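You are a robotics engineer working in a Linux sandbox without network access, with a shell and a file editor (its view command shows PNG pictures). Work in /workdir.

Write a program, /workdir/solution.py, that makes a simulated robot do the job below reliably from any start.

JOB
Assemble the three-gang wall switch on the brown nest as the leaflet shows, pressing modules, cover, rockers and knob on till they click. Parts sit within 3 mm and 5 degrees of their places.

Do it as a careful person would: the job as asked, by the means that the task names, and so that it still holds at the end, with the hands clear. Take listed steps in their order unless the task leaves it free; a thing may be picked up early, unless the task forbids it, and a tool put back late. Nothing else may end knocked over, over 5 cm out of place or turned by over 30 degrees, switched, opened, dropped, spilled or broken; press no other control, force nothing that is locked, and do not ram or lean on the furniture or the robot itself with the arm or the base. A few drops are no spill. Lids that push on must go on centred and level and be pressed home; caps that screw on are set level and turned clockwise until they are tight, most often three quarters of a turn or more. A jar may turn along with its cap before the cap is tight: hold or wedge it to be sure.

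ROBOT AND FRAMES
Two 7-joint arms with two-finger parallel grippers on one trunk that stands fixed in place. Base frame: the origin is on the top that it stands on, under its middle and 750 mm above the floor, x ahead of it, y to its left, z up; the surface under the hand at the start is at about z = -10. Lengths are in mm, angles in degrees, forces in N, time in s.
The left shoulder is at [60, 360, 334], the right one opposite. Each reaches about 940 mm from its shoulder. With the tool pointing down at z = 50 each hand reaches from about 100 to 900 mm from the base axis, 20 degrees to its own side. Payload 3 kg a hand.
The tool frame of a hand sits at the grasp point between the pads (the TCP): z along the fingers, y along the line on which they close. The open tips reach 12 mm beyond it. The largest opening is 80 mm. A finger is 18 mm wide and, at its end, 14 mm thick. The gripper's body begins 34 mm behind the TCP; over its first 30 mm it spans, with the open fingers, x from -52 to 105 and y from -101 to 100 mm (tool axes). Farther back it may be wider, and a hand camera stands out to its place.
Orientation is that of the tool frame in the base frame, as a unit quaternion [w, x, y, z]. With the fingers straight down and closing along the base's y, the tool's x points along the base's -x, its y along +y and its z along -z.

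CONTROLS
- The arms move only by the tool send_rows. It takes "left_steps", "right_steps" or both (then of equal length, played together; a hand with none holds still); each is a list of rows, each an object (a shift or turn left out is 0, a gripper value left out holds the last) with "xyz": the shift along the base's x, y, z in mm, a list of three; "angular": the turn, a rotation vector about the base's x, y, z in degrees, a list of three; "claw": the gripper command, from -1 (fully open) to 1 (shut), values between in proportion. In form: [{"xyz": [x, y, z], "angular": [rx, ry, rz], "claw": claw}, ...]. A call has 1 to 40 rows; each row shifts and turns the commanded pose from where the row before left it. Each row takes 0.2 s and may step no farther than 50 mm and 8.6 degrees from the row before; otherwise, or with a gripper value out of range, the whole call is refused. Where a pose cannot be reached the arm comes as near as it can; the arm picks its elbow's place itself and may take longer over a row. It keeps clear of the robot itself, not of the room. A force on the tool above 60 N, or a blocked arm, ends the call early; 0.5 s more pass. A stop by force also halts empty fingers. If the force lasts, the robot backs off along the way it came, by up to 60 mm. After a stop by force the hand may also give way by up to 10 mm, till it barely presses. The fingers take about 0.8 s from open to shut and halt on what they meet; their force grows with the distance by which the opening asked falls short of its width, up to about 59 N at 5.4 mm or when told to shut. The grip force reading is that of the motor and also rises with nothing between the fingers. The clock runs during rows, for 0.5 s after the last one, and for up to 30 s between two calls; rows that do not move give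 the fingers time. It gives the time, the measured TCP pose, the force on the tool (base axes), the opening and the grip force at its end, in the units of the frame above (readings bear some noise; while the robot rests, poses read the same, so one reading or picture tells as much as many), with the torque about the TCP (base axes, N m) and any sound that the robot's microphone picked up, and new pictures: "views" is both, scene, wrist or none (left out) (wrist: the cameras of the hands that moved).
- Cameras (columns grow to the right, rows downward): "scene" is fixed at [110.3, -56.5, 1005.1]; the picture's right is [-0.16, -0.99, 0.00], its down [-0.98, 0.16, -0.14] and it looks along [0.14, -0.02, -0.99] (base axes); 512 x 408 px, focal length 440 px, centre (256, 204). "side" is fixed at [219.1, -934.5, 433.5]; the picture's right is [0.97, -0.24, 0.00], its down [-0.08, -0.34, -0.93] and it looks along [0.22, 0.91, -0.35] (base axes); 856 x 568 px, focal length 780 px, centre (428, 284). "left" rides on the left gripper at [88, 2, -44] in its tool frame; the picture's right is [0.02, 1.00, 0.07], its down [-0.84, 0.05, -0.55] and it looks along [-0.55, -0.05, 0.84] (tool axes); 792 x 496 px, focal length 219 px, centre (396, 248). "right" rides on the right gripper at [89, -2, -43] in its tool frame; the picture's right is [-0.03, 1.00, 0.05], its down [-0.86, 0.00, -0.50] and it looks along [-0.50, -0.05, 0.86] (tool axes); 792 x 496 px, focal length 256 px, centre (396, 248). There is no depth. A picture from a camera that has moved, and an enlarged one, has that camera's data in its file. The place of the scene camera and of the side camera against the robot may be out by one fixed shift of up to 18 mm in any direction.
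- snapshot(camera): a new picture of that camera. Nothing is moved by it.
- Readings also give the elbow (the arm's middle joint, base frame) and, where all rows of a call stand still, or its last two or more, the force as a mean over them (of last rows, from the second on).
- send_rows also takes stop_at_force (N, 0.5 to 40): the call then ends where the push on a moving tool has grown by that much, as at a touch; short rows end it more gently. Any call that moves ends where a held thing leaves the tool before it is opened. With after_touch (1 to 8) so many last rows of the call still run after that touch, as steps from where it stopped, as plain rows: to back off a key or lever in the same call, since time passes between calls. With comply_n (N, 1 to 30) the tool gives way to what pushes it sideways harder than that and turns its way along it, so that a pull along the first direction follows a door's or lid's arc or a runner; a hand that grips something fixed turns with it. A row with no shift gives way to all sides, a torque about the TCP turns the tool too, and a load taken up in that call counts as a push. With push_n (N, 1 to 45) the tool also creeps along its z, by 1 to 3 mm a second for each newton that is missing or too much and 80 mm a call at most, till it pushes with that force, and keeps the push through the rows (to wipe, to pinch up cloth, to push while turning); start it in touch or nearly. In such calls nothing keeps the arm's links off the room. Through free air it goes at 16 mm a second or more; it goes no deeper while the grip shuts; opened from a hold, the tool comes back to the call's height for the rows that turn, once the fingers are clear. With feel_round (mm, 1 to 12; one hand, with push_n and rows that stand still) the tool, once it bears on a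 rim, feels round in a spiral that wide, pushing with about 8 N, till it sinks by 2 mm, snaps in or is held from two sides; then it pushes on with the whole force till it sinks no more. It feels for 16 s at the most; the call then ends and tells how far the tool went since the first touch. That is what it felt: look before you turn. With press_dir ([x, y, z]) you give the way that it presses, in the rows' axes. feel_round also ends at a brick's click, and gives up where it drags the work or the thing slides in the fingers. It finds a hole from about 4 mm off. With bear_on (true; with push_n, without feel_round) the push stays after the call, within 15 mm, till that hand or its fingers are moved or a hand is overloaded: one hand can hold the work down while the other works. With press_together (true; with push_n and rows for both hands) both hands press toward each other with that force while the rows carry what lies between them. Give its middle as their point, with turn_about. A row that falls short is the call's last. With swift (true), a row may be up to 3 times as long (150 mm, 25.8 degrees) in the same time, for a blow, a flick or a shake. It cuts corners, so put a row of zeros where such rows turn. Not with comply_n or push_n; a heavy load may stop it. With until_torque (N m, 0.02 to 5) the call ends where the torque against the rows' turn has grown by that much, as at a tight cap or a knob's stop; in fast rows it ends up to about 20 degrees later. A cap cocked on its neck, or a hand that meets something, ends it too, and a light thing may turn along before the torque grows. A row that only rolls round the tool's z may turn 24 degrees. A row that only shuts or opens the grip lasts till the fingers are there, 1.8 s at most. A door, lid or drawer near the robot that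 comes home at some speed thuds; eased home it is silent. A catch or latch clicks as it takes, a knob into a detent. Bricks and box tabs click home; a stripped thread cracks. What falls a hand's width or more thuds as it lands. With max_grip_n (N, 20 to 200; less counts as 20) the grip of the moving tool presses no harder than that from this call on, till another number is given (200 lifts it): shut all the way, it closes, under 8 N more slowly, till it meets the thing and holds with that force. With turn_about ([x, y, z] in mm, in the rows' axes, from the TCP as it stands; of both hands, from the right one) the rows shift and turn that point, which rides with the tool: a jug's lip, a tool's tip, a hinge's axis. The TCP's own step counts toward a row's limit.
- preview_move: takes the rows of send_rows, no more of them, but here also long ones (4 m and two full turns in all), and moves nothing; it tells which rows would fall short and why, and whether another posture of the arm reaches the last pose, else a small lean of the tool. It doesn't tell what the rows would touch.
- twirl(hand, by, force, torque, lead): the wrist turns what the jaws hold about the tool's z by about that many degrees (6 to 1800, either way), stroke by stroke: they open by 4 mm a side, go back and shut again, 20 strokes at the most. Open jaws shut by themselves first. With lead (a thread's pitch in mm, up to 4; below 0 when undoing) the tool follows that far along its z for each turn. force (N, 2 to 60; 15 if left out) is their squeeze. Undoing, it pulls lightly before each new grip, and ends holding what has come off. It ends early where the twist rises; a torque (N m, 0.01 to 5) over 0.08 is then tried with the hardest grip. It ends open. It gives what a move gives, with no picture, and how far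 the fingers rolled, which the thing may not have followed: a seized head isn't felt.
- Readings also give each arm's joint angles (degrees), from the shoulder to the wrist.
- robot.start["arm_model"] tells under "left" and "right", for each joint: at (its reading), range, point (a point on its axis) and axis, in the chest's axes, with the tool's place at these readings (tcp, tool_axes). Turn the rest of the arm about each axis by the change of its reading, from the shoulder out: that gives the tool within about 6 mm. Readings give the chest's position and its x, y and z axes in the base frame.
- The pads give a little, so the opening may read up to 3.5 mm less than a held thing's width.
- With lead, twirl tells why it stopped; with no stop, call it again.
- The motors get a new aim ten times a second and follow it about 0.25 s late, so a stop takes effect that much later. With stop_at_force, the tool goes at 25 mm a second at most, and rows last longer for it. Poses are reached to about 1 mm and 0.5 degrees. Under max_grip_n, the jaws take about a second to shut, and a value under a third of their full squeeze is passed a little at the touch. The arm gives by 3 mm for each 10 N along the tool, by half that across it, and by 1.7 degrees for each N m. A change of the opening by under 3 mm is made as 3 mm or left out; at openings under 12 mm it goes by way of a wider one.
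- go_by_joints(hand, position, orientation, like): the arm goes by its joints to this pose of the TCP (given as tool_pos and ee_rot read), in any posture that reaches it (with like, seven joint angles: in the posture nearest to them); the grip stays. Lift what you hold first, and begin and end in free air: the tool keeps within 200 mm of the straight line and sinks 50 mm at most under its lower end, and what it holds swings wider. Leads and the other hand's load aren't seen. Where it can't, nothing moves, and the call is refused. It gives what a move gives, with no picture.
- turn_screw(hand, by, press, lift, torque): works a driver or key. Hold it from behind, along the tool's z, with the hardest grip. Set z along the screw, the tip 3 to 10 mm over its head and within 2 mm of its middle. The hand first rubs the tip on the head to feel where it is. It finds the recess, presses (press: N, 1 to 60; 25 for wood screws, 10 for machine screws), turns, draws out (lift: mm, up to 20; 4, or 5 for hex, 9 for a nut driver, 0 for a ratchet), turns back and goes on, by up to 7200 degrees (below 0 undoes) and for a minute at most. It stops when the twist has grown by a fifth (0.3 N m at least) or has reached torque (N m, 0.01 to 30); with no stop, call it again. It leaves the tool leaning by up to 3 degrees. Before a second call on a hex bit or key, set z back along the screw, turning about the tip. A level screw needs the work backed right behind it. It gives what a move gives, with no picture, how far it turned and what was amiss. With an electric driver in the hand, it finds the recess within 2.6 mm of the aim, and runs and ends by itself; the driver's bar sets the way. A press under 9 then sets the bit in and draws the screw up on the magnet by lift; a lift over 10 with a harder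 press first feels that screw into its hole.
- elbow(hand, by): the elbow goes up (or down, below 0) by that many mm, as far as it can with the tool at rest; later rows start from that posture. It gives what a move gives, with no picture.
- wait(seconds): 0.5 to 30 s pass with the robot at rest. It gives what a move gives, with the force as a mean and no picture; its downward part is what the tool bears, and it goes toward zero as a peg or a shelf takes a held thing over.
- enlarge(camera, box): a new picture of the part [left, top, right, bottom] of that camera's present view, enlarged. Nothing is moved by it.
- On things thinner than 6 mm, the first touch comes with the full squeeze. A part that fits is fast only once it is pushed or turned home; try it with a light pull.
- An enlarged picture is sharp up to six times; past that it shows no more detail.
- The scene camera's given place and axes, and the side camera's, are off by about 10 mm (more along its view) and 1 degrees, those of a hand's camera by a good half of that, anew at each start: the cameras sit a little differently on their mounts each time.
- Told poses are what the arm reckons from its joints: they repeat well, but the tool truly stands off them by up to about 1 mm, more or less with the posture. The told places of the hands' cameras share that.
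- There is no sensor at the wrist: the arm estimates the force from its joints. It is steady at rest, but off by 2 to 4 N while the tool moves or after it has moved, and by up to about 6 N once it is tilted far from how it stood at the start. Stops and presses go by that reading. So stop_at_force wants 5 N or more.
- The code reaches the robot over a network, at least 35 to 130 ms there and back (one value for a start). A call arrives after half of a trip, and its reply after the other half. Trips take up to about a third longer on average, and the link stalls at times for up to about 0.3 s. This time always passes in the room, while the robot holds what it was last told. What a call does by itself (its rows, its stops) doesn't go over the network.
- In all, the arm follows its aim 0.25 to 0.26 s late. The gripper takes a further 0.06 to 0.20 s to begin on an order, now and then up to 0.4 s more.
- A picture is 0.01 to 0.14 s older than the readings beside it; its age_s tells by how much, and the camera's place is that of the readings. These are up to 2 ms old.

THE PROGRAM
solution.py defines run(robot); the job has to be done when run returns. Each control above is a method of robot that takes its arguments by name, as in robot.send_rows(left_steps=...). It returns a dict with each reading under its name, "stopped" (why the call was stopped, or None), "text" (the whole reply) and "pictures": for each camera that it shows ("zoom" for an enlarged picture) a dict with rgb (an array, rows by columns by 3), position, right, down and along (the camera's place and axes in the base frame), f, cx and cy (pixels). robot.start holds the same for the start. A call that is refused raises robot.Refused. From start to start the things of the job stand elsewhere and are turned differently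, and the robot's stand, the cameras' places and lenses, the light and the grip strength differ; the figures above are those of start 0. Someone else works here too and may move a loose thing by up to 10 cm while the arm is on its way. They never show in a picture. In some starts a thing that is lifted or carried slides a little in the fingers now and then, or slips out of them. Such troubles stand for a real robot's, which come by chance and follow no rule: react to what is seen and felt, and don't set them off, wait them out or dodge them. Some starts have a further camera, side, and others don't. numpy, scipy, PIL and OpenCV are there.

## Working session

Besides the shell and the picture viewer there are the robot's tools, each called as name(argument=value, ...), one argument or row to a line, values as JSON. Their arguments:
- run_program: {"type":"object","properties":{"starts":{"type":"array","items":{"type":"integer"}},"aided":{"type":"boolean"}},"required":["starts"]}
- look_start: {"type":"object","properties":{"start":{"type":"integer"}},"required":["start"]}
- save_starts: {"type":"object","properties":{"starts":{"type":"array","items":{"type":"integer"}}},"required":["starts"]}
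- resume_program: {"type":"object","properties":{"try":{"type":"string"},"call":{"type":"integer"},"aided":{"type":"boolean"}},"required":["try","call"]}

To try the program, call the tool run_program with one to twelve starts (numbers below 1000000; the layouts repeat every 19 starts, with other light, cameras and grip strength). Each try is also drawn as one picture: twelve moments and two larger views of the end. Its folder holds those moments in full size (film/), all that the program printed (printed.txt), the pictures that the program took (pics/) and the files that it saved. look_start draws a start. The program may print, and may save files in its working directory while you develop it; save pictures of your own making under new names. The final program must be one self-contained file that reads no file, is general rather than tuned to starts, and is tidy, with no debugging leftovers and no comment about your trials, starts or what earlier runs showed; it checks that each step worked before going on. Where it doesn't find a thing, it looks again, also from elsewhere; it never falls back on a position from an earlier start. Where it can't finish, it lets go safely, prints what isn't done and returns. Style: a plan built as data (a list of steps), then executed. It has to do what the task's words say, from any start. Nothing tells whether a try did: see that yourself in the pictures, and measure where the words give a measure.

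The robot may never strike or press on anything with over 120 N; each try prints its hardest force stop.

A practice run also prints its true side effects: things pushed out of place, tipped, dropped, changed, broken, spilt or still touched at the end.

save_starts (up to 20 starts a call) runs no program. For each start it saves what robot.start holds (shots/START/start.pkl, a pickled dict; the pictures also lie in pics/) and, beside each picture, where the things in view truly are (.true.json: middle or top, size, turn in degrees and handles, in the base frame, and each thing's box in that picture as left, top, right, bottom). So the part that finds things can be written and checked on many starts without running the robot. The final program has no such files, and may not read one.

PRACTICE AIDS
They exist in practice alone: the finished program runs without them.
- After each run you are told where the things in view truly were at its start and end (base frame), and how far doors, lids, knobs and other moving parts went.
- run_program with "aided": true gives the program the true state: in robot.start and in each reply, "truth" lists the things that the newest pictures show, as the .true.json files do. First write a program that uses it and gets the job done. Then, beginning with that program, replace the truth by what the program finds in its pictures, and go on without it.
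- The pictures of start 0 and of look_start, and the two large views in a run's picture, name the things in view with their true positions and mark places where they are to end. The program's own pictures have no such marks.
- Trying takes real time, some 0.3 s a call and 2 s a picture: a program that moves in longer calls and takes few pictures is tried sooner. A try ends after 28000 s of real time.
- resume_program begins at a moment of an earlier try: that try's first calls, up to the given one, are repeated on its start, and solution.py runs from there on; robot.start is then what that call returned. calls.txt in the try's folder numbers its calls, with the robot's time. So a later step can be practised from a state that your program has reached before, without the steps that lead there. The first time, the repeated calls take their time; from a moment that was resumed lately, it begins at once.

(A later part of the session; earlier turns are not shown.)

run_program(
  starts=[57,58,60,61,62,63,65,67,68,70,72,73],
)

```text
start 57: the program ran to its end; ended at 859 s after 722 calls; force stops 0; side effects: none; picture: runs/063_start57/film.png
truly, at the start (base frame, mm): grid frame middle [268.0, 83.0, 5.0], turned -84.0 degrees; light switch module middle [226.0, -328.0, 0.0], turned 81.0 degrees; dimmer module middle [471.0, -25.0, 1.0], turned -121.0 degrees; heater switch module middle [538.0, -270.0, 0.0], turned 139.0 degrees; cover frame middle [167.0, -153.0, -5.0], turned 119.0 degrees; white rocker middle [490.0, -249.0, -5.0], turned -18.0 degrees; red rocker middle [437.0, -72.0, -5.0], turned -44.0 degrees; dimmer knob middle [159.0, -267.0, -3.0], turned 29.0 degrees; switch leaflet middle [629.0, 33.0, 125.0], turned -82.0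 degrees; boxed wall switch middle [651.0, -420.0, 88.0], turned -54.0 degrees; boxed wall switch middle [653.0, -419.0, 49.0], turned -57.0 degrees; boxed wall switch middle [654.0, -418.0, 10.0], turned -60.0 degrees; switch bench bin middle [625.0, 350.0, 20.0], turned -83.0 degrees; strip leaflet middle [936.0, 11.0, 125.0], turned 87.0 degrees
truly, at the end (base frame, mm): grid frame middle [344.0, -79.0, 24.0], turned -84.0 degrees; light switch module middle [343.0, -58.0, 22.0], turned 96.0 degrees; dimmer module middle [345.0, -79.0, 28.0], turned 96.0 degrees; heater switch module middle [347.0, -101.0, 22.0], turned 96.0 degrees; cover frame middle [344.0, -79.0, 28.0], turned 96.0 degrees; white rocker middle [343.0, -58.0, 35.0], turned -84.0 degrees; red rocker middle [347.0, -101.0, 35.0], turned -84.0 degrees; dimmer knob middle [345.0, -79.0, 44.0], turned 48.0 degrees
ldh wkr table -9.4 size 0.926 grid:R dimm:R~ dimm:R snap15 heat:R~ heat:R snap19 nogo ligh:R~ ligh:R snap13 cove:L snap27 red :L !SLIP red :L snap17 whit:L snap20 nogox2 noswing nogox3 !it is not where it was knob:L snap5 | 694 s

start 58: the program did not end by itself; ended at 68 s after 65 calls; force stops 0; side effects: none; picture: runs/063_start58/film.png
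truly, at the start (base frame, mm): grid frame middle [264.0, 208.0, 6.0], turned -87.0 degrees; light switch module middle [301.0, -232.0, 2.0], turned -170.0 degrees; dimmer module middle [531.0, -249.0, 2.0], turned 7.0 degrees; heater switch module middle [172.0, -296.0, 2.0], turned -30.0 degrees; cover frame middle [174.0, 33.0, -3.0], turned -50.0 degrees; white rocker middle [270.0, -68.0, -4.0], turned -19.0 degrees; red rocker middle [108.0, -131.0, -4.0], turned -78.0 degrees; dimmer knob middle [438.0, -195.0, -2.0], turned 125.0 degrees; boxed wall switch middle [691.0, -330.0, 90.0], turned -129.0 degrees; boxed wall switch middle [693.0, -331.0, 50.0], turned -132.0 degrees; switch leaflet middle [569.0, 30.0, 123.0], turned -89.0 degrees; boxed wall switch middle [695.0, -332.0, 11.0], turned -135.0 degrees; switch bench bin middle [605.0, 427.0, 22.0], turned -71.0 degrees
truly, at the end (base frame, mm): grid frame middle [264.0, 208.0, 6.0], turned -87.0 degrees; light switch module middle [301.0, -232.0, 2.0], turned -170.0 degrees; dimmer module middle [531.0, -249.0, 2.0], turned 7.0 degrees; heater switch module middle [172.0, -296.0, 2.0], turned -30.0 degrees; cover frame middle [174.0, 33.0, -3.0], turned -50.0 degrees; white rocker middle [270.0, -68.0, -4.0], turned -19.0 degrees; red rocker middle [108.0, -131.0, -4.0], turned -78.0 degrees; dimmer knob middle [438.0, -195.0, -2.0], turned 125.0 degrees; switch leaflet middle [569.0, 30.0, 123.0], turned -89.0 degrees; boxed wall switch middle [691.0, -330.0, 90.0], turned -129.0 degrees

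start 60: the program ran to its end; ended at 687 s after 581 calls; force stops 0; side effects: none; picture: runs/063_start60/film.png
truly, at the start (base frame, mm): grid frame middle [285.0, 180.0, 5.0], turned -89.0 degrees; light switch module middle [385.0, -210.0, 1.0], turned -162.0 degrees; dimmer module middle [267.0, -181.0, 1.0], turned 14.0 degrees; heater switch module middle [359.0, -117.0, 1.0], turned -12.0 degrees; cover frame middle [179.0, 111.0, -4.0], turned -116.0 degrees; white rocker middle [432.0, -143.0, -5.0], turned 162.0 degrees; red rocker middle [271.0, -374.0, -5.0], turned -48.0 degrees; dimmer knob middle [165.0, -208.0, -2.0], turned 32.0 degrees; boxed wall switch middle [676.0, -408.0, 93.0], turned -128.0 degrees; boxed wall switch middle [678.0, -410.0, 52.0], turned -131.0 degrees; switch leaflet middle [644.0, 2.0, 123.0], turned -86.0 degrees; boxed wall switch middle [679.0, -411.0, 11.0], turned -134.0 degrees; switch bench bin middle [623.0, 368.0, 21.0], turned -79.0 degrees; strip bench bin middle [906.0, -368.0, 21.0], turned 111.0 degrees
truly, at the end (base frame, mm): grid frame middle [347.0, 10.0, 25.0], turned -89.0 degrees; light switch module middle [347.0, 31.0, 23.0], turned 91.0 degrees; dimmer module middle [348.0, 10.0, 28.0], turned -89.0 degrees; heater switch module middle [348.0, -11.0, 23.0], turned -89.0 degrees; cover frame middle [347.0, 10.0, 29.0], turned -89.0 degrees; white rocker middle [347.0, 31.0, 36.0], turned 91.0 degrees; red rocker middle [348.0, -11.0, 36.0], turned 91.0 degrees; dimmer knob middle [348.0, 10.0, 43.0], turned 40.0 degrees
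ldh wkr table -9.0 size 0.926 grid:R dimm:L~ dimm:L snap12 heat:L snap9 ligh:R snap12 cove:R snap19 nogox3 red :R snap28 whit:R snap38 nogox3 knob:L snap7 | 579 s

start 61: the program ran to its end; ended at 906 s after 699 calls; force stops 0; side effects: none; picture: runs/063_start61/film.png
truly, at the start (base frame, mm): grid frame middle [267.0, 53.0, 14.0], turned -85.0 degrees; light switch module middle [86.0, -87.0, 10.0], turned -115.0 degrees; dimmer module middle [365.0, -9.0, 10.0], turned 1.0 degrees; heater switch module middle [379.0, -259.0, 10.0], turned 87.0 degrees; cover frame middle [387.0, 90.0, 4.0], turned 50.0 degrees; white rocker middle [434.0, -110.0, 4.0], turned -143.0 degrees; red rocker middle [178.0, -157.0, 4.0], turned 137.0 degrees; dimmer knob middle [299.0, -391.0, 6.0], turned 168.0 degrees; boxed wall switch middle [701.0, -418.0, 90.0], turned -140.0 degrees; boxed wall switch middle [702.0, -420.0, 54.0], turned -143.0 degrees; switch bench bin middle [561.0, 278.0, 29.0], turned -140.0 degrees; boxed wall switch middle [703.0, -422.0, 17.0], turned -146.0 degrees; switch leaflet middle [629.0, -59.0, 132.0], turned -90.0 degrees; switch bench bin middle [570.0, 505.0, 29.0], turned -73.0 degrees
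truly, at the end (base frame, mm): grid frame middle [342.0, -111.0, 35.0], turned -85.0 degrees; light switch module middle [341.0, -88.0, 33.0], turned 95.0 degrees; dimmer module middle [343.0, -111.0, 38.0], turned -85.0 degrees; heater switch module middle [345.0, -133.0, 33.0], turned -85.0 degrees; cover frame middle [342.0, -111.0, 39.0], turned 95.0 degrees; white rocker middle [341.0, -89.0, 47.0], turned -85.0 degrees; red rocker middle [345.0, -133.0, 46.0], turned 95.0 degrees; dimmer knob middle [343.0, -111.0, 54.0], turned 161.0 degrees
ldh wkr noswingx2 nogo noswingx2 nogo table -1.0 size 0.972 grid:L dimm:L !SLIP dimm:L snap19 heat:L nogo !there is no way to carry it heat:R snap18 ligh:L~ ligh:R snap14 cove:R snap38 red :L snap8 whit:L snap8 knob:L snap11 | 679 s

start 62: the program ran to its end; ended at 699 s after 566 calls; force stops 0; side effects: none; picture: runs/063_start62/film.png
truly, at the start (base frame, mm): grid frame middle [282.0, 128.0, 14.0], turned -90.0 degrees; light switch module middle [359.0, -324.0, 9.0], turned -70.0 degrees; dimmer module middle [280.0, -135.0, 10.0], turned -158.0 degrees; heater switch module middle [233.0, -88.0, 9.0], turned -67.0 degrees; cover frame middle [469.0, 213.0, 4.0], turned 101.0 degrees; white rocker middle [464.0, -257.0, 3.0], turned 154.0 degrees; red rocker middle [450.0, -333.0, 3.0], turned 133.0 degrees; dimmer knob middle [494.0, -111.0, 6.0], turned -156.0 degrees; switch leaflet middle [628.0, -110.0, 137.0], turned -91.0 degrees; switch bench bin middle [626.0, 302.0, 29.0], turned -65.0 degrees; boxed wall switch middle [665.0, -467.0, 97.0], turned -72.0 degrees; boxed wall switch middle [666.0, -466.0, 58.0], turned -75.0 degrees; boxed wall switch middle [668.0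, -466.0, 19.0], turned -78.0 degrees; switch bench bin middle [664.0, 572.0, 29.0], turned -65.0 degrees
truly, at the end (base frame, mm): grid frame middle [342.0, -42.0, 34.0], turned -90.0 degrees; light switch module middle [342.0, -20.0, 32.0], turned 90.0 degrees; dimmer module middle [343.0, -42.0, 37.0], turned 90.0 degrees; heater switch module middle [343.0, -64.0, 32.0], turned -90.0 degrees; cover frame middle [342.0, -42.0, 38.0], turned 90.0 degrees; white rocker middle [342.0, -20.0, 45.0], turned -90.0 degrees; red rocker middle [343.0, -64.0, 45.0], turned 90.0 degrees; dimmer knob middle [343.0, -42.0, 53.0], turned -99.0 degrees
ldh wkr table -1.1 size 0.944 grid:R dimm:R~ dimm:R snap18 heat:L snap9 ligh:R snap17 cove:R snap11 red :R snap11 whit:R snap17 knob:R snap17 | 611 s

start 63: the program ran to its end; ended at 786 s after 670 calls; force stops 1, the hardest at 60 N; side effects: none; picture: runs/063_start63/film.png
truly, at the start (base frame, mm): grid frame middle [207.0, 181.0, 5.0], turned -84.0 degrees; light switch module middle [180.0, -111.0, 1.0], turned -88.0 degrees; dimmer module middle [394.0, -204.0, 1.0], turned -23.0 degrees; heater switch module middle [249.0, -358.0, 1.0], turned 154.0 degrees; cover frame middle [356.0, 150.0, -4.0], turned -169.0 degrees; white rocker middle [307.0, -266.0, -5.0], turned 148.0 degrees; red rocker middle [79.0, -187.0, -5.0], turned 9.0 degrees; dimmer knob middle [172.0, 18.0, -3.0], turned -74.0 degrees; boxed wall switch middle [602.0, -418.0, 85.0], turned -112.0 degrees; switch leaflet middle [557.0, -55.0, 125.0], turned -93.0 degrees; switch bench bin middle [606.0, 342.0, 20.0], turned -100.0 degrees; boxed wall switch middle [604.0, -419.0, 47.0], turned -115.0 degrees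; boxed wall switch middle [606.0, -420.0, 9.0], turned -118.0 degrees; strip leaflet middle [875.0, -44.0, 125.0], turned 93.0 degrees; strip bench bin middle [850.0, -377.0, 20.0], turned 106.0 degrees
truly, at the end (base frame, mm): grid frame middle [274.0, 5.0, 26.0], turned -90.0 degrees; light switch module middle [274.0, 27.0, 24.0], turned 90.0 degrees; dimmer module middle [274.0, 5.0, 30.0], turned 90.0 degrees; heater switch module middle [274.0, -18.0, 24.0], turned 89.0 degrees; cover frame middle [274.0, 5.0, 30.0], turned -90.0 degrees; white rocker middle [274.0, 27.0, 38.0], turned 90.0 degrees; red rocker middle [274.0, -18.0, 38.0], turned 89.0 degrees; dimmer knob middle [274.0, 5.0, 46.0], turned -13.0 degrees
ldh wkr table -9.6 size 0.989 grid:R dimm:R snap24 nogo heat:R !SLIP nogo heat:R snap7 ligh:R snap18 !it is not where it was cove:R snap4 red :L~ noswingx2 nogo !there is no way to carry it red :L~ red :L snap7 whit:L snap14 knob:L snap36 | 670 s

start 65: the program did not end by itself; ended at 89 s after 81 calls; force stops 0; side effects: none; picture: runs/063_start65/film.png
truly, at the start (base frame, mm): grid frame middle [290.0, 150.0, 13.0], turned -87.0 degrees; light switch module middle [255.0, -178.0, 9.0], turned -3.0 degrees; dimmer module middle [378.0, -241.0, 9.0], turned -113.0 degrees; heater switch module middle [282.0, -325.0, 9.0], turned -123.0 degrees; cover frame middle [419.0, 130.0, 4.0], turned -128.0 degrees; white rocker middle [447.0, -90.0, 3.0], turned -71.0 degrees; red rocker middle [433.0, -368.0, 3.0], turned 64.0 degrees; dimmer knob middle [217.0, -58.0, 5.0], turned 29.0 degrees; boxed wall switch middle [655.0, -386.0, 92.0], turned -99.0 degrees; boxed wall switch middle [657.0, -386.0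, 54.0], turned -102.0 degrees; boxed wall switch middle [659.0, -386.0, 17.0], turned -105.0 degrees; switch leaflet middle [649.0, -31.0, 141.0], turned -89.0 degrees; switch bench bin middle [636.0, 350.0, 29.0], turned -88.0 degrees; strip leaflet middle [979.0, 11.0, 141.0], turned 93.0 degrees
truly, at the end (base frame, mm): grid frame middle [290.0, 150.0, 13.0], turned -87.0 degrees; light switch module middle [255.0, -178.0, 9.0], turned -3.0 degrees; dimmer module middle [378.0, -241.0, 9.0], turned -113.0 degrees; heater switch module middle [282.0, -325.0, 9.0], turned -123.0 degrees; cover frame middle [419.0, 130.0, 4.0], turned -128.0 degrees; white rocker middle [447.0, -90.0, 3.0], turned -71.0 degrees; red rocker middle [433.0, -368.0, 3.0], turned 64.0 degrees; dimmer knob middle [217.0, -58.0, 5.0], turned 29.0 degrees; switch leaflet middle [649.0, -31.0, 141.0], turned -89.0 degrees; boxed wall switch middle [655.0, -386.0, 92.0], turned -99.0 degrees

start 67: the program ran to its end; ended at 1375 s after 1023 calls; force stops 0; side effects: none; picture: runs/063_start67/film.png
truly, at the start (base frame, mm): grid frame middle [261.0, 87.0, 8.0], turned -92.0 degrees; heater switch module middle [406.0, -258.0, 4.0], turned -28.0 degrees; dimmer module middle [288.0, -179.0, 4.0], turned 41.0 degrees; light switch module middle [241.0, -71.0, 4.0], turned 96.0 degrees; cover frame middle [168.0, 20.0, -1.0], turned -130.0 degrees; white rocker middle [366.0, -421.0, -2.0], turned 62.0 degrees; red rocker middle [290.0, -350.0, -2.0], turned -8.0 degrees; dimmer knob middle [121.0, -151.0, 0.0], turned -142.0 degrees; boxed wall switch middle [642.0, -512.0, 90.0], turned -148.0 degrees; boxed wall switch middle [643.0, -514.0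, 51.0], turned -151.0 degrees; boxed wall switch middle [644.0, -515.0, 13.0], turned -154.0 degrees; switch leaflet middle [568.0, -142.0, 132.0], turned -96.0 degrees; switch bench bin middle [600.0, 278.0, 24.0], turned -89.0 degrees; strip leaflet middle [946.0, -131.0, 132.0], turned 81.0 degrees
truly, at the end (base frame, mm): grid frame middle [314.0, -86.0, 29.0], turned -92.0 degrees; heater switch module middle [315.0, -64.0, 27.0], turned 88.0 degrees; dimmer module middle [313.0, -86.0, 32.0], turned 87.0 degrees; light switch module middle [313.0, -108.0, 27.0], turned -92.0 degrees; cover frame middle [314.0, -86.0, 33.0], turned -92.0 degrees; white rocker middle [315.0, -64.0, 40.0], turned 88.0 degrees; red rocker middle [313.0, -108.0, 40.0], turned -92.0 degrees; dimmer knob middle [313.0, -86.0, 48.0], turned -125.0 degrees
hdl wkr table -6.4 size 0.959 grid:R dimm:R~ dimm:R !SLIP !the fingers did not get around itx9 dimm:R~ dimm:R snap6 ligh:R~ ligh:L snap14 heat:R snap10 cove:R !SLIP cove:R !SLIP cove:R snap15 red :L thud1 !SLIP red :L~ nogox2 red :L~x2 red :L snap44 whit:R snap43 knob:L snap14 | 1156 s

start 68: the program did not end by itself; ended at 46 s after 42 calls; force stops 0; side effects: none; picture: runs/063_start68/film.png
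truly, at the start (base frame, mm): grid frame middle [231.0, 128.0, 8.0], turned -88.0 degrees; light switch module middle [348.0, -168.0, 4.0], turned -149.0 degrees; dimmer module middle [192.0, 41.0, 4.0], turned -65.0 degrees; heater switch module middle [345.0, -238.0, 4.0], turned -163.0 degrees; cover frame middle [366.0, 255.0, -1.0], turned -101.0 degrees; white rocker middle [183.0, -370.0, -2.0], turned -64.0 degrees; red rocker middle [202.0, -101.0, -2.0], turned -30.0 degrees; dimmer knob middle [161.0, -174.0, 0.0], turned -42.0 degrees; switch leaflet middle [575.0, -65.0, 120.0], turned -68.0 degrees; switch bench bin middle [510.0, 385.0, 23.0], turned -124.0 degrees; boxed wall switch middle [625.0, -351.0, 95.0], turned -85.0 degrees; boxed wall switch middle [627.0, -351.0, 55.0], turned -88.0 degrees; switch bench bin middle [523.0, 605.0, 23.0], turned -112.0 degrees; boxed wall switch middle [629.0, -351.0, 14.0], turned -91.0 degrees
truly, at the end (base frame, mm): grid frame middle [231.0, 128.0, 8.0], turned -88.0 degrees; light switch module middle [348.0, -168.0, 4.0], turned -149.0 degrees; dimmer module middle [192.0, 41.0, 4.0], turned -65.0 degrees; heater switch module middle [345.0, -238.0, 4.0], turned -163.0 degrees; cover frame middle [366.0, 255.0, -1.0], turned -101.0 degrees; white rocker middle [183.0, -370.0, -2.0], turned -64.0 degrees; red rocker middle [202.0, -101.0, -2.0], turned -30.0 degrees; dimmer knob middle [161.0, -174.0, 0.0], turned -42.0 degrees; switch leaflet middle [575.0, -65.0, 120.0], turned -68.0 degrees; boxed wall switch middle [625.0, -351.0, 95.0], turned -85.0 degrees

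start 70: the program ran to its end; ended at 692 s after 585 calls; force stops 0; side effects: none; picture: runs/063_start70/film.png
truly, at the start (base frame, mm): grid frame middle [286.0, 156.0, 10.0], turned -90.0 degrees; light switch module middle [372.0, -311.0, 6.0], turned -39.0 degrees; dimmer module middle [240.0, -113.0, 7.0], turned 45.0 degrees; heater switch module middle [149.0, 141.0, 6.0], turned -162.0 degrees; cover frame middle [427.0, 142.0, 1.0], turned -102.0 degrees; white rocker middle [397.0, -179.0, 0.0], turned 108.0 degrees; red rocker middle [184.0, -13.0, 0.0], turned -34.0 degrees; dimmer knob middle [249.0, -264.0, 3.0], turned 102.0 degrees; boxed wall switch middle [645.0, -346.0, 86.0], turned -72.0 degrees; boxed wall switch middle [647.0, -346.0, 50.0], turned -75.0 degrees; boxed wall switch middle [649.0, -345.0, 14.0], turned -78.0 degrees; switch bench bin middle [590.0, 381.0, 26.0], turned -109.0 degrees; switch leaflet middle [639.0, 44.0, 119.0], turned -94.0 degrees
truly, at the end (base frame, mm): grid frame middle [345.0, -14.0, 31.0], turned -90.0 degrees; light switch module middle [345.0, 9.0, 29.0], turned 90.0 degrees; dimmer module middle [345.0, -14.0, 35.0], turned -90.0 degrees; heater switch module middle [345.0, -36.0, 29.0], turned -90.0 degrees; cover frame middle [345.0, -14.0, 35.0], turned -90.0 degrees; white rocker middle [345.0, 9.0, 43.0], turned 90.0 degrees; red rocker middle [345.0, -36.0, 43.0], turned -90.0 degrees; dimmer knob middle [345.0, -14.0, 51.0], turned 120.0 degrees
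ldh wkr table -4.1 size 0.977 grid:R dimm:L snap4 nogox2 heat:R snap6 ligh:R snap6 cove:R snap33 red :R snap15 whit:R snap14 knob:L snap37 | 598 s

start 72: the program ran to its end; ended at 805 s after 642 calls; force stops 0; side effects: none; picture: runs/063_start72/film.png
truly, at the start (base frame, mm): grid frame middle [192.0, 179.0, 6.0], turned -96.0 degrees; light switch module middle [156.0, -11.0, 3.0], turned -109.0 degrees; dimmer module middle [276.0, -81.0, 3.0], turned 109.0 degrees; heater switch module middle [239.0, -140.0, 3.0], turned 80.0 degrees; cover frame middle [354.0, 229.0, -3.0], turned 107.0 degrees; white rocker middle [386.0, 23.0, -4.0], turned 161.0 degrees; red rocker middle [371.0, -157.0, -4.0], turned -2.0 degrees; dimmer knob middle [280.0, -297.0, -1.0], turned 21.0 degrees; switch leaflet middle [545.0, 74.0, 133.0], turned -87.0 degrees; boxed wall switch middle [604.0, -372.0, 88.0], turned -121.0 degrees; switch bench bin middle [577.0, 430.0, 22.0], turned -73.0 degrees; boxed wall switch middle [606.0, -373.0, 49.0], turned -124.0 degrees; boxed wall switch middle [608.0, -374.0, 11.0], turned -127.0 degrees; strip bench bin middle [852.0, -323.0, 22.0], turned 120.0 degrees; strip leaflet middle [867.0, 80.0, 133.0], turned 100.0 degrees
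truly, at the end (base frame, mm): grid frame middle [265.0, 12.0, 28.0], turned -87.0 degrees; light switch module middle [264.0, 34.0, 26.0], turned 93.0 degrees; dimmer module middle [265.0, 12.0, 31.0], turned 92.0 degrees; heater switch module middle [266.0, -11.0, 26.0], turned -88.0 degrees; cover frame middle [265.0, 12.0, 32.0], turned 93.0 degrees; white rocker middle [264.0, 34.0, 40.0], turned 93.0 degrees; red rocker middle [266.0, -11.0, 40.0], turned 92.0 degrees; dimmer knob middle [265.0, 11.0, 48.0], turned 30.0 degrees
ldh wkr table -8.0 size 0.997 grid:R dimm:R snap12 heat:L snap8 ligh:L~ !SLIP ligh:L~ ligh:R snap8 cove:R snap24 red :R snap18 whit:R snap35 knob:L snap12 | 648 s

start 73: the program ran to its end; ended at 1162 s after 831 calls; force stops 0; side effects: none; picture: runs/063_start73/film.png
truly, at the start (base frame, mm): grid frame middle [328.0, 93.0, 14.0], turned -97.0 degrees; light switch module middle [238.0, -301.0, 10.0], turned 24.0 degrees; dimmer module middle [452.0, -13.0, 10.0], turned -86.0 degrees; heater switch module middle [283.0, 14.0, 10.0], turned -5.0 degrees; cover frame middle [478.0, 102.0, 5.0], turned -142.0 degrees; white rocker middle [213.0, -120.0, 4.0], turned -172.0 degrees; red rocker middle [273.0, -67.0, 4.0], turned -102.0 degrees; dimmer knob middle [480.0, -127.0, 6.0], turned 43.0 degrees; switch leaflet middle [645.0, -90.0, 134.0], turned -93.0 degrees; switch bench bin middle [669.0, 277.0, 30.0], turned -99.0 degrees; switch bench bin middle [764.0, 499.0, 30.0], turned -86.0 degrees; boxed wall switch middle [579.0, -475.0, 88.0], turned -129.0 degrees; boxed wall switch middle [580.0, -476.0, 52.0], turned -132.0 degrees; boxed wall switch middle [582.0, -478.0, 17.0], turned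 -135.0 degrees
truly, at the end (base frame, mm): grid frame middle [368.0, -83.0, 34.0], turned -96.0 degrees; light switch module middle [370.0, -61.0, 32.0], turned 84.0 degrees; dimmer module middle [368.0, -83.0, 37.0], turned -96.0 degrees; heater switch module middle [366.0, -104.0, 32.0], turned -96.0 degrees; cover frame middle [368.0, -83.0, 38.0], turned -96.0 degrees; white rocker middle [370.0, -61.0, 46.0], turned -96.0 degrees; red rocker middle [366.0, -104.0, 46.0], turned -96.0 degrees; dimmer knob middle [368.0, -83.0, 53.0], turned 115.0 degrees
ldh wkr table -0.1 size 0.949 grid:L dimm:L snap22 heat:L noswingx2 nogo !there is no way to carry it heat:L snap11 ligh:L~ ligh:Rx2 snap16 cove:R snap34 red :R snap24 whit:R snap22 knob:R snap12 | 1030 s
```

```bash
cd /workdir && for s in 58 65 68; do echo == $s; ls runs/063_start$s; tail -5 runs/063_start$s/printed.txt; tail -4 runs/063_start$s/debug.txt | cut -c1-200; tail -3 runs/063_start$s/calls.txt | cut -c1-200; done; free -m; cat /sys/fs/cgroup/memory.max /sys/fs/cgroup/memory.events /sys/fs/cgroup/memory.peak 2>/dev/null; dmesg 2>/dev/null | tail -5
```

```text
== 58
calls.txt
debug.txt
film
film.png
pics
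printed.txt
solution.py
  54     send r 2  t67 [389.9, -173.8, 356.3] F [1.0, -2.3, -0.6] w 30.0   
  57   judge recognise grid frame v20 0.00
  58   judge recognise grid frame v21 0.00
  59   judge recognise grid frame v22 0.00
63 67.5 s enlarge
64 67.7 s enlarge
65 68.0 s enlarge
== 65
calls.txt
debug.txt
film
film.png
pics
printed.txt
solution.py
  76   judge recognise cover frame v25 0.81 fit#30 q0.85 [418.8 128.9  -1. ] yaw52.1 tilt0.0 d [-0.3  1.7  0. ]
  81   judge recognise dimmer module v26 0.62 fit#34 q0.66 [ 376.6 -241.9    9.7] yaw67.2 tilt87.0 d [-0.8  0.2  0.1]
  82   judge recognise dimmer module v27 0.49 fit#40 q0.57 [440.6 -94.9  15.7] yaw-251.2 tilt0.0 d [-0.2  0.1 -0.3]
  84   judge recognise dimmer module v28 0.13 fit#41 q0.24 [ 252.8 -181.2   15.9] yaw-2.6 tilt0.0 d [ 0.2 -3.7 -0.1]
79 87.5 s enlarge
80 88.0 s enlarge
81 88.7 s enlarge
== 68
calls.txt
debug.txt
film
film.png
pics
printed.txt
solution.py
  37     send r 2  t41 [372.8, -173.3, 358.9] F [-0.6, 0.9, -0.7] w 30.0   
  43   judge recognise nest v15 0.62 fit#9 q0.64 [304.1 -27.4  -6.3] yaw-83.2 tilt0.0 d [-1.9 -2.9  0. ]
  46   judge recognise nest v16 0.05 fit#11 q0.14 [220.8 118.5  -6.3] yaw-83.7 tilt0.0 d [ 0.9 -1.8  0. ]
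  48   judge recognise nest v17 0.00
40 42.8 s enlarge
41 43.8 s enlarge
42 45.6 s go_by_joints
               total        used        free      shared  buff/cache   available
Mem:            3983         344        3446          13         430        3639
Swap:              0           0           0
```

run_program(
  starts=[58,65,68],
)

```text
start 58: the program ran to its end; ended at 856 s after 693 calls; force stops 0; side effects: none; picture: runs/064_start58/film.png
truly, at the start (base frame, mm): grid frame middle [264.0, 208.0, 6.0], turned -87.0 degrees; light switch module middle [301.0, -232.0, 2.0], turned -170.0 degrees; dimmer module middle [531.0, -249.0, 2.0], turned 7.0 degrees; heater switch module middle [172.0, -296.0, 2.0], turned -30.0 degrees; cover frame middle [174.0, 33.0, -3.0], turned -50.0 degrees; white rocker middle [270.0, -68.0, -4.0], turned -19.0 degrees; red rocker middle [108.0, -131.0, -4.0], turned -78.0 degrees; dimmer knob middle [438.0, -195.0, -2.0], turned 125.0 degrees; boxed wall switch middle [691.0, -330.0, 90.0], turned -129.0 degrees; boxed wall switch middle [693.0, -331.0, 50.0], turned -132.0 degrees; switch leaflet middle [569.0, 30.0, 123.0], turned -89.0 degrees; boxed wall switch middle [695.0, -332.0, 11.0], turned -135.0 degrees; switch bench bin middle [605.0, 427.0, 22.0], turned -71.0 degrees
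truly, at the end (base frame, mm): grid frame middle [333.0, 42.0, 26.0], turned -87.0 degrees; light switch module middle [332.0, 63.0, 24.0], turned 93.0 degrees; dimmer module middle [333.0, 42.0, 29.0], turned -87.0 degrees; heater switch module middle [334.0, 20.0, 24.0], turned -87.0 degrees; cover frame middle [333.0, 42.0, 29.0], turned -87.0 degrees; white rocker middle [332.0, 63.0, 37.0], turned 93.0 degrees; red rocker middle [334.0, 20.0, 37.0], turned -87.0 degrees; dimmer knob middle [333.0, 42.0, 44.0], turned 91.0 degrees
ldh wkr table -8.2 size 0.937 grid:R knob:R~ dimm:R~ dimm:L snap22 nogo heat:L~ heat:L snap24 ligh:R snap18 cove:R snap17 red :L snap19 whit:L NOCLICK snap6 !it is not where it was knob:R snap7 | 716 s, peak 565 MB

start 65: the program ran to its end; ended at 682 s after 584 calls; force stops 1, the hardest at 60 N; side effects: none; picture: runs/064_start65/film.png
truly, at the start (base frame, mm): grid frame middle [290.0, 150.0, 13.0], turned -87.0 degrees; light switch module middle [255.0, -178.0, 9.0], turned -3.0 degrees; dimmer module middle [378.0, -241.0, 9.0], turned -113.0 degrees; heater switch module middle [282.0, -325.0, 9.0], turned -123.0 degrees; cover frame middle [419.0, 130.0, 4.0], turned -128.0 degrees; white rocker middle [447.0, -90.0, 3.0], turned -71.0 degrees; red rocker middle [433.0, -368.0, 3.0], turned 64.0 degrees; dimmer knob middle [217.0, -58.0, 5.0], turned 29.0 degrees; boxed wall switch middle [655.0, -386.0, 92.0], turned -99.0 degrees; boxed wall switch middle [657.0, -386.0, 54.0], turned -102.0 degrees; boxed wall switch middle [659.0, -386.0, 17.0], turned -105.0 degrees; switch leaflet middle [649.0, -31.0, 141.0], turned -89.0 degrees; switch bench bin middle [636.0, 350.0, 29.0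], turned -88.0 degrees; strip leaflet middle [979.0, 11.0, 141.0], turned 93.0 degrees
truly, at the end (base frame, mm): grid frame middle [357.0, -17.0, 33.0], turned -87.0 degrees; light switch module middle [357.0, 4.0, 31.0], turned 93.0 degrees; dimmer module middle [358.0, -17.0, 36.0], turned 93.0 degrees; heater switch module middle [359.0, -39.0, 31.0], turned -88.0 degrees; cover frame middle [357.0, -17.0, 37.0], turned -87.0 degrees; white rocker middle [357.0, 4.0, 44.0], turned -87.0 degrees; red rocker middle [359.0, -39.0, 44.0], turned 92.0 degrees; dimmer knob middle [358.0, -17.0, 52.0], turned 68.0 degrees
ldh wkr table -0.9 size 0.938 grid:R dimm:R snap22 heat:L snap37 ligh:L~ ligh:R snap24 cove:R snap22 red :R snap12 whit:R snap29 knob:R snap19 | 562 s, peak 574 MB

start 68: the program ran to its end; ended at 710 s after 598 calls; force stops 0; side effects: none; picture: runs/064_start68/film.png
truly, at the start (base frame, mm): grid frame middle [231.0, 128.0, 8.0], turned -88.0 degrees; light switch module middle [348.0, -168.0, 4.0], turned -149.0 degrees; dimmer module middle [192.0, 41.0, 4.0], turned -65.0 degrees; heater switch module middle [345.0, -238.0, 4.0], turned -163.0 degrees; cover frame middle [366.0, 255.0, -1.0], turned -101.0 degrees; white rocker middle [183.0, -370.0, -2.0], turned -64.0 degrees; red rocker middle [202.0, -101.0, -2.0], turned -30.0 degrees; dimmer knob middle [161.0, -174.0, 0.0], turned -42.0 degrees; switch leaflet middle [575.0, -65.0, 120.0], turned -68.0 degrees; switch bench bin middle [510.0, 385.0, 23.0], turned -124.0 degrees; boxed wall switch middle [625.0, -351.0, 95.0], turned -85.0 degrees; boxed wall switch middle [627.0, -351.0, 55.0], turned -88.0 degrees; switch bench bin middle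 [523.0, 605.0, 23.0], turned -112.0 degrees; boxed wall switch middle [629.0, -351.0, 14.0], turned -91.0 degrees
truly, at the end (base frame, mm): grid frame middle [305.0, -28.0, 29.0], turned -83.0 degrees; light switch module middle [303.0, -6.0, 27.0], turned 97.0 degrees; dimmer module middle [305.0, -28.0, 32.0], turned 97.0 degrees; heater switch module middle [308.0, -50.0, 27.0], turned -83.0 degrees; cover frame middle [305.0, -28.0, 33.0], turned -83.0 degrees; white rocker middle [303.0, -6.0, 40.0], turned -83.0 degrees; red rocker middle [308.0, -50.0, 40.0], turned -83.0 degrees; dimmer knob middle [305.0, -28.0, 48.0], turned -36.0 degrees
ldh wkr table -6.5 size 0.972 grid:R dimm:R snap9 heat:L snap15 ligh:L~ ligh:R snap9 cove:R snap6 red :R snap41 nogox2 whit:R~ whit:R snap40 knob:L snap9 | 572 s, peak 574 MB
```

```bash
cd /workdir && awk '{m=$2+0; if (m>p+8) {print substr($0,1,130); p=m}}' runs/064_start58/debug.txt; echo; awk '{m=$2+0; if (m>p+8) {print substr($0,1,130); p=m}}' runs/064_start68/debug.txt; ls -la runs/064_start58/log.pkl; grep -n -B3 -A3 -i "STOP.*60" runs/064_start65/debug.txt runs/063_start63/debug.txt | cut -c1-260
```

```text
   1 105M     send l 3  t1 [490.7, 211.5, 389.9] F [0.3, -0.2, -0.4] w 80.1   
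   6 358M    fit#0 v2 FINGER q0.50 [ 2.1  0.9 -9.3 -0.4  0.6 -0.1  0. ]
  12 399M    fit#1 v6 FINGER q0.60 [-2.4  0.8  2.1 -0.3  0.2  0.2  0. ]
  31 491M ORDER ('light module', 'dimmer module', 'heater module')
  45 523M     go_b r 0  t56 [345.1, 53.2, 148.5] F [1.4, 0.2, -0.7] w 30.0 q [  -7   24   60  131  -24   45 -132]  
  70 565M    fit#29 v29 stand q0.37 [-1.  -1.4  0.   0.   0.  -0.   0. ]

   1 105M     send l 3  t1 [551.8, 361.5, 390.1] F [0.6, -0.9, 1.5] w 80.0   
   6 351M    fit#0 v2 FINGER q0.57 [ 2.3 -0.8  3.2  0.1  0.1 -0.4  0. ]
  12 370M    fit#1 v6 FINGER q0.61 [-3.3 -0.9 -4.4  0.5  0.3 -0.1  0. ]
  23 400M     go_b r 0  t27 [461.9, -26.4, 182.6] F [0.7, 1.2, 0.4] w 30.0 q [ 27  13  11 124   8  53  36]  
  30 496M ORDER ('light module', 'dimmer module', 'heater module')
  44 519M     go_b r 0  t50 [320.2, -14.7, 160.8] F [-0.1, -0.9, -0.8] w 30.0 q [ -3   6  51 141  13  50  38]  
 101 574M     go_b r 0  t100 [371.8, 86.7, 358.8] F [1.2, -0.7, -2.4] w 30.0 q [ 42  11   6 100  20  90  44]  
-rw-r--r-- 1 agent agent 40525399 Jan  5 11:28 runs/064_start58/log.pkl
runs/064_start65/debug.txt-241- 209 574M   judge <genexpr> heater module v47 0.79 fit#136 q0.81 [ 284.8 -321.2    9.5] yaw56.8 tilt86.9 d [ 0. -0. -0.]
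runs/064_start65/debug.txt-242- 209 574M     send l 2  t256 [286.9, -318.2, 37.6] F [-0.6, 0.3, -0.7] w 50.9   
runs/064_start65/debug.txt-243- 210 574M     send l 1  t257 [287.2, -317.1, 37.7] F [-1.3, -0.3, 0.5] w 50.9   
runs/064_start65/debug.txt:244: 211 574M     send l 10 {'stop_at_force': 7} t259 [287.1, -317.1, 14.2] F [0.7, 2.9, -0.9] w 50.9 q [ 62  53   9  90   5  31 -60]  
runs/064_start65/debug.txt-245- 212 574M     send l 2  t260 [287.1, -317.1, 14.2] F [-2.4, 1.3, 0.1] w 44.4   
runs/064_start65/debug.txt-246- 212 574M     send l 2  t261 [287.1, -317.1, 14.2] F [-2.5, 1.4, 0.1] w 44.4   
runs/064_start65/debug.txt-247- 216 574M     send l 13  t265 [288.3, -317.5, 244.3] F [-0.8, 1.1, -0.6] w 44.4 q [ 46  34  29  91  -8  52 -49]  
--
runs/064_start65/debug.txt-255- 222 574M    fit#137 v48 heater module q0.77 [-0.6 -0.  -0.1  0.3  0.6 -0.1  0. ]
runs/064_start65/debug.txt-256- 222 574M    fit#138 v48 dimmer module q0.60 [ 0.1 -0.2  0.9  0.   0.   0.   0. ]
runs/064_start65/debug.txt-257- 223 574M     send l 2  t274 [360.0, -42.3, 78.9] F [0.9, 0.6, -1.5] w 44.4   
runs/064_start65/debug.txt:258: 225 574M     send l 5 {'stop_at_force': 8} t275 [359.7, -42.4, 60.8] F [2.9, 2.5, -0.7] w 44.4   
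runs/064_start65/debug.txt-259- 226 574M    fit#139 v49 heater module q0.76 [ 0.   0.  -0.   0.1 -0.2  0.1  0. ]
runs/064_start65/debug.txt-260- 226 574M    fit#140 v49 dimmer module q0.61 [-0.1 -0.3  0.1  0.   0.   0.   0. ]
runs/064_start65/debug.txt-261- 227 574M     send l 1  t276 [359.7, -42.3, 60.8] F [2.3, 0.8, -2.2] w 44.4   
--
runs/064_start65/debug.txt-298- 261 574M     send l 4  t320 [359.9, -39.1, 60.2] F [-4.7, 6.6, 30.3] w 10.3   
runs/064_start65/debug.txt-299- 263 574M     send l 4  t321 [359.8, -39.1, 60.2] F [-5.5, 7.5, 32.9] w 10.3   
runs/064_start65/debug.txt-300- 264 574M     send l 4  t322 [359.8, -39.1, 60.0] F [-7.2, 6.7, 37.3] w 10.3   
runs/064_start65/debug.txt:301: 265 574M     send l 4  t324 [359.5, -38.7, 56.1] F [-1.8, 1.4, 3.0] w 10.3  snap STOP stopped in row 4 (left hand): the force on the tool passed its limit at 60 N (the readings are from after the stop); the
runs/064_start65/debug.txt-302- 266 574M     send l 3  t325 [360.2, -39.2, 101.4] F [-0.3, 0.5, -1.2] w 10.3   
runs/064_start65/debug.txt-303- 267 574M    fit#146 v51 heater module q0.81 [ 0.3  0.1  0.6  0.   0.  -0.2  0. ]
runs/064_start65/debug.txt-304- 267 574M    fit#147 v51 heater module q0.81 [ 0.3  0.1  0.6 -0.   0.1 -0.3  0. ]
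--
runs/064_start65/debug.txt-324- 294 574M     go_b l 0  t354 [247.4, 8.1, 86.0] F [-0.9, -0.9, 0.2] w 44.9 q [ 57   7   4 156  -2  17 -72]  
runs/064_start65/debug.txt-325- 295 574M     send l 3  t355 [247.1, 6.3, 50.4] F [-0.4, 1.7, -1.4] w 44.9   
runs/064_start65/debug.txt-326- 296 574M    fit#154 v53 light module q0.73 [-0.2  0.   0.3  0.  -0.  -0.2  0. ]
runs/064_start65/debug.txt:327: 300 574M     send l 19 {'stop_at_force': 9} t360 [247.4, 6.2, 14.2] F [-2.0, 0.9, -0.5] w 44.9 q [ 59  22   1 153  -6   5 -68]  
runs/064_start65/debug.txt-328- 300 574M     send l 2  t361 [247.4, 6.2, 14.3] F [-2.0, 0.8, -0.3] w 50.9   
runs/064_start65/debug.txt-329- 301 574M     send l 2  t362 [247.4, 6.3, 44.8] F [-0.9, 0.2, -0.1] w 50.9   
runs/064_start65/debug.txt-330- 302 574M     send l 13  t365 [247.1, 6.7, 274.0] F [-1.2, -0.6, 0.1] w 50.9 q [ 57 -22   5 151   2  50 -75]  
--
runs/064_start65/debug.txt-355- 321 574M    fit#158 v55 light module q0.80 [-0.5 -0.  -0.3  0.6  0.1 -0.1  0. ]
runs/064_start65/debug.txt-356- 321 574M    fit#159 v55 heater module q0.61 [ 0.1  0.1 -0.3  0.   0.  -0.   0. ]
runs/064_start65/debug.txt-357- 322 574M     send r 2  t400 [357.7, 7.6, 79.9] F [0.7, 4.6, -2.2] w 44.9   
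runs/064_start65/debug.txt:358: 324 574M     send r 5 {'stop_at_force': 8} t402 [357.6, 7.6, 60.4] F [1.2, 4.9, -2.2] w 44.9   
runs/064_start65/debug.txt-359- 325 574M    fit#160 v56 light module q0.75 [ 0.1 -0.  -0.  -0.  -0.1 -0.1  0. ]
runs/064_start65/debug.txt-360- 325 574M    fit#161 v56 heater module q0.63 [-0.3 -0.1 -0.2  0.   0.   0.   0. ]
runs/064_start65/debug.txt-361- 326 574M     send r 1  t403 [357.6, 7.7, 60.6] F [1.1, 4.9, -2.4] w 44.9   
--
runs/064_start65/debug.txt-518- 444 574M     go_b r 0  t547 [360.1, -37.7, 82.2] F [-0.2, 0.7, -0.4] w 50.4 q [ 44  12   3 148  -2  19 -44]  
runs/064_start65/debug.txt-519- 445 574M     send r 2  t548 [360.9, -38.1, 81.9] F [-0.6, 1.3, 0.2] w 50.4   
runs/064_start65/debug.txt-520- 445 574M     send r 2  t550 [360.9, -38.1, 81.8] F [-0.6, 1.4, 0.1] w 13.4   
runs/064_start65/debug.txt:521: 446 574M     send r 4 {'stop_at_force': 6} t551 [360.2, -37.6, 68.8] F [0.4, 1.0, 0.8] w 13.4   
runs/064_start65/debug.txt-522- 447 574M     send r 4  t552 [360.3, -37.5, 66.8] F [-1.1, 1.8, 0.0] w 13.4   
runs/064_start65/debug.txt-523- 447 574M     send r 4  t554 [360.0, -37.6, 65.9] F [-0.8, 1.7, 0.6] w 13.4   
runs/064_start65/debug.txt-524- 448 574M     send r 4  t555 [360.0, -37.4, 63.6] F [0.2, 0.5, 1.5] w 13.4   
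--
runs/063_start63/debug.txt-400- 375     send r 4  t422 [275.3, 27.2, 54.9] F [-2.8, -0.5, 11.9] w 9.2   
runs/063_start63/debug.txt-401- 376     send r 4  t424 [275.3, 27.3, 54.3] F [-3.2, -1.1, 14.8] w 9.2   
runs/063_start63/debug.txt-402- 377     send r 4  t425 [275.3, 27.3, 53.8] F [-3.6, -2.1, 17.8] w 9.2   
runs/063_start63/debug.txt:403: 378     send r 4  t426 [275.3, 27.5, 50.4] F [-0.7, -1.0, 1.3] w 8.9  snap STOP stopped in row 4 (right hand): the force on the tool passed its limit at 60 N (the readings are from after the stop); th
runs/063_start63/debug.txt-404- 379     send r 3  t428 [275.9, 27.5, 95.8] F [-1.0, 0.1, 0.4] w 9.2   
runs/063_start63/debug.txt-405- 380    fit#188 v71 light module q0.77 [0.5 0.2 0.3 0.  0.  0.1 0. ]
runs/063_start63/debug.txt-406- 380    fit#189 v71 light module q0.80 [ 0.5 -0.1  0.4 -0.8 -0.1 -0.   0. ]
--
runs/063_start63/debug.txt-441- 400    fit#201 v76 cover frame q0.82 [-0.1  0.1  0.1  0.4  0.1  0.   0. ]
runs/063_start63/debug.txt-442- 400    fit#202 v76 light module q0.55 [-0.4 -0.6  0.1  0.   0.   0.2  0. ]
runs/063_start63/debug.txt-443- 401     send r 2  t458 [241.7, 4.3, 65.6] F [0.2, 0.6, -2.0] w 17.4   
runs/063_start63/debug.txt:444: 401     send r 3 {'stop_at_force': 8} t460 [241.5, 3.4, 56.3] F [-0.2, 0.5, -1.0] w 17.4   
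runs/063_start63/debug.txt-445- 402    fit#203 v77 cover frame q0.83 [-0. -0.  0.  0. -0.  0.  0.]
runs/063_start63/debug.txt-446- 402    fit#204 v77 light module q0.65 [ 0.1  0.1 -0.1  0.   0.   0.1  0. ]
runs/063_start63/debug.txt-447- 403     send r 1  t461 [241.3, 3.2, 56.3] F [0.3, 1.1, -0.9] w 17.4   
--
runs/063_start63/debug.txt-550- 502     go_b l 0  t581 [340.4, 269.2, 41.0] F [0.1, -1.7, 0.2] w 21.8 q [-20  28  51 152 111 -23 -85]  
runs/063_start63/debug.txt-551- 503     send l 2  t582 [341.7, 269.1, 39.8] F [0.1, -1.9, 0.1] w 21.8   
runs/063_start63/debug.txt-552- 504    fit#221 v82 red rocker q0.83 [-0.8  0.1  1.1  0.4  0.1 -0.   0. ]
runs/063_start63/debug.txt:553: 507     send l 18 {'stop_at_force': 9} t586 [341.3, 269.1, 4.5] F [1.1, -1.4, 1.9] w 21.8 q [ -5  29  37 156  88 -17 -60]  
runs/063_start63/debug.txt-554- 508     send l 2  t588 [341.3, 269.2, 4.5] F [-1.0, -0.2, -0.7] w 27.8   
runs/063_start63/debug.txt-555- 509     send l 2  t589 [341.7, 269.0, 34.1] F [-1.2, -0.9, -1.0] w 27.8   
runs/063_start63/debug.txt-556- 510     send l 4  t591 [341.1, 268.3, 88.5] F [-1.0, -1.5, 0.0] w 27.8   
--
runs/063_start63/debug.txt-564- 515   judge <genexpr> red rocker v83 0.89 fit#222 q0.91 [341.9 271.9  -9.1] yaw89.6 tilt0.3 d [-0.2  2.8  0.5]
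runs/063_start63/debug.txt-565- 515   judge <genexpr> red rocker v83 0.89
runs/063_start63/debug.txt-566- 515     send l 2  t603 [341.9, 272.3, 17.4] F [-0.6, -1.7, 0.4] w 53.6   
runs/063_start63/debug.txt:567: 516     send l 6 {'stop_at_force': 7} t604 [341.6, 271.7, 3.3] F [-0.5, -1.1, 0.3] w 53.6   
runs/063_start63/debug.txt-568- 517     send l 2  t606 [341.5, 271.9, 4.4] F [-2.3, 0.1, 6.5] w 47.0   
runs/063_start63/debug.txt-569- 518     send l 2  t607 [341.5, 271.9, 4.3] F [0.0, -1.0, 3.0] w 47.0   
runs/063_start63/debug.txt-570- 519     send l 4  t609 [340.7, 271.8, 58.6] F [-0.7, -1.3, -0.4] w 47.0   
```

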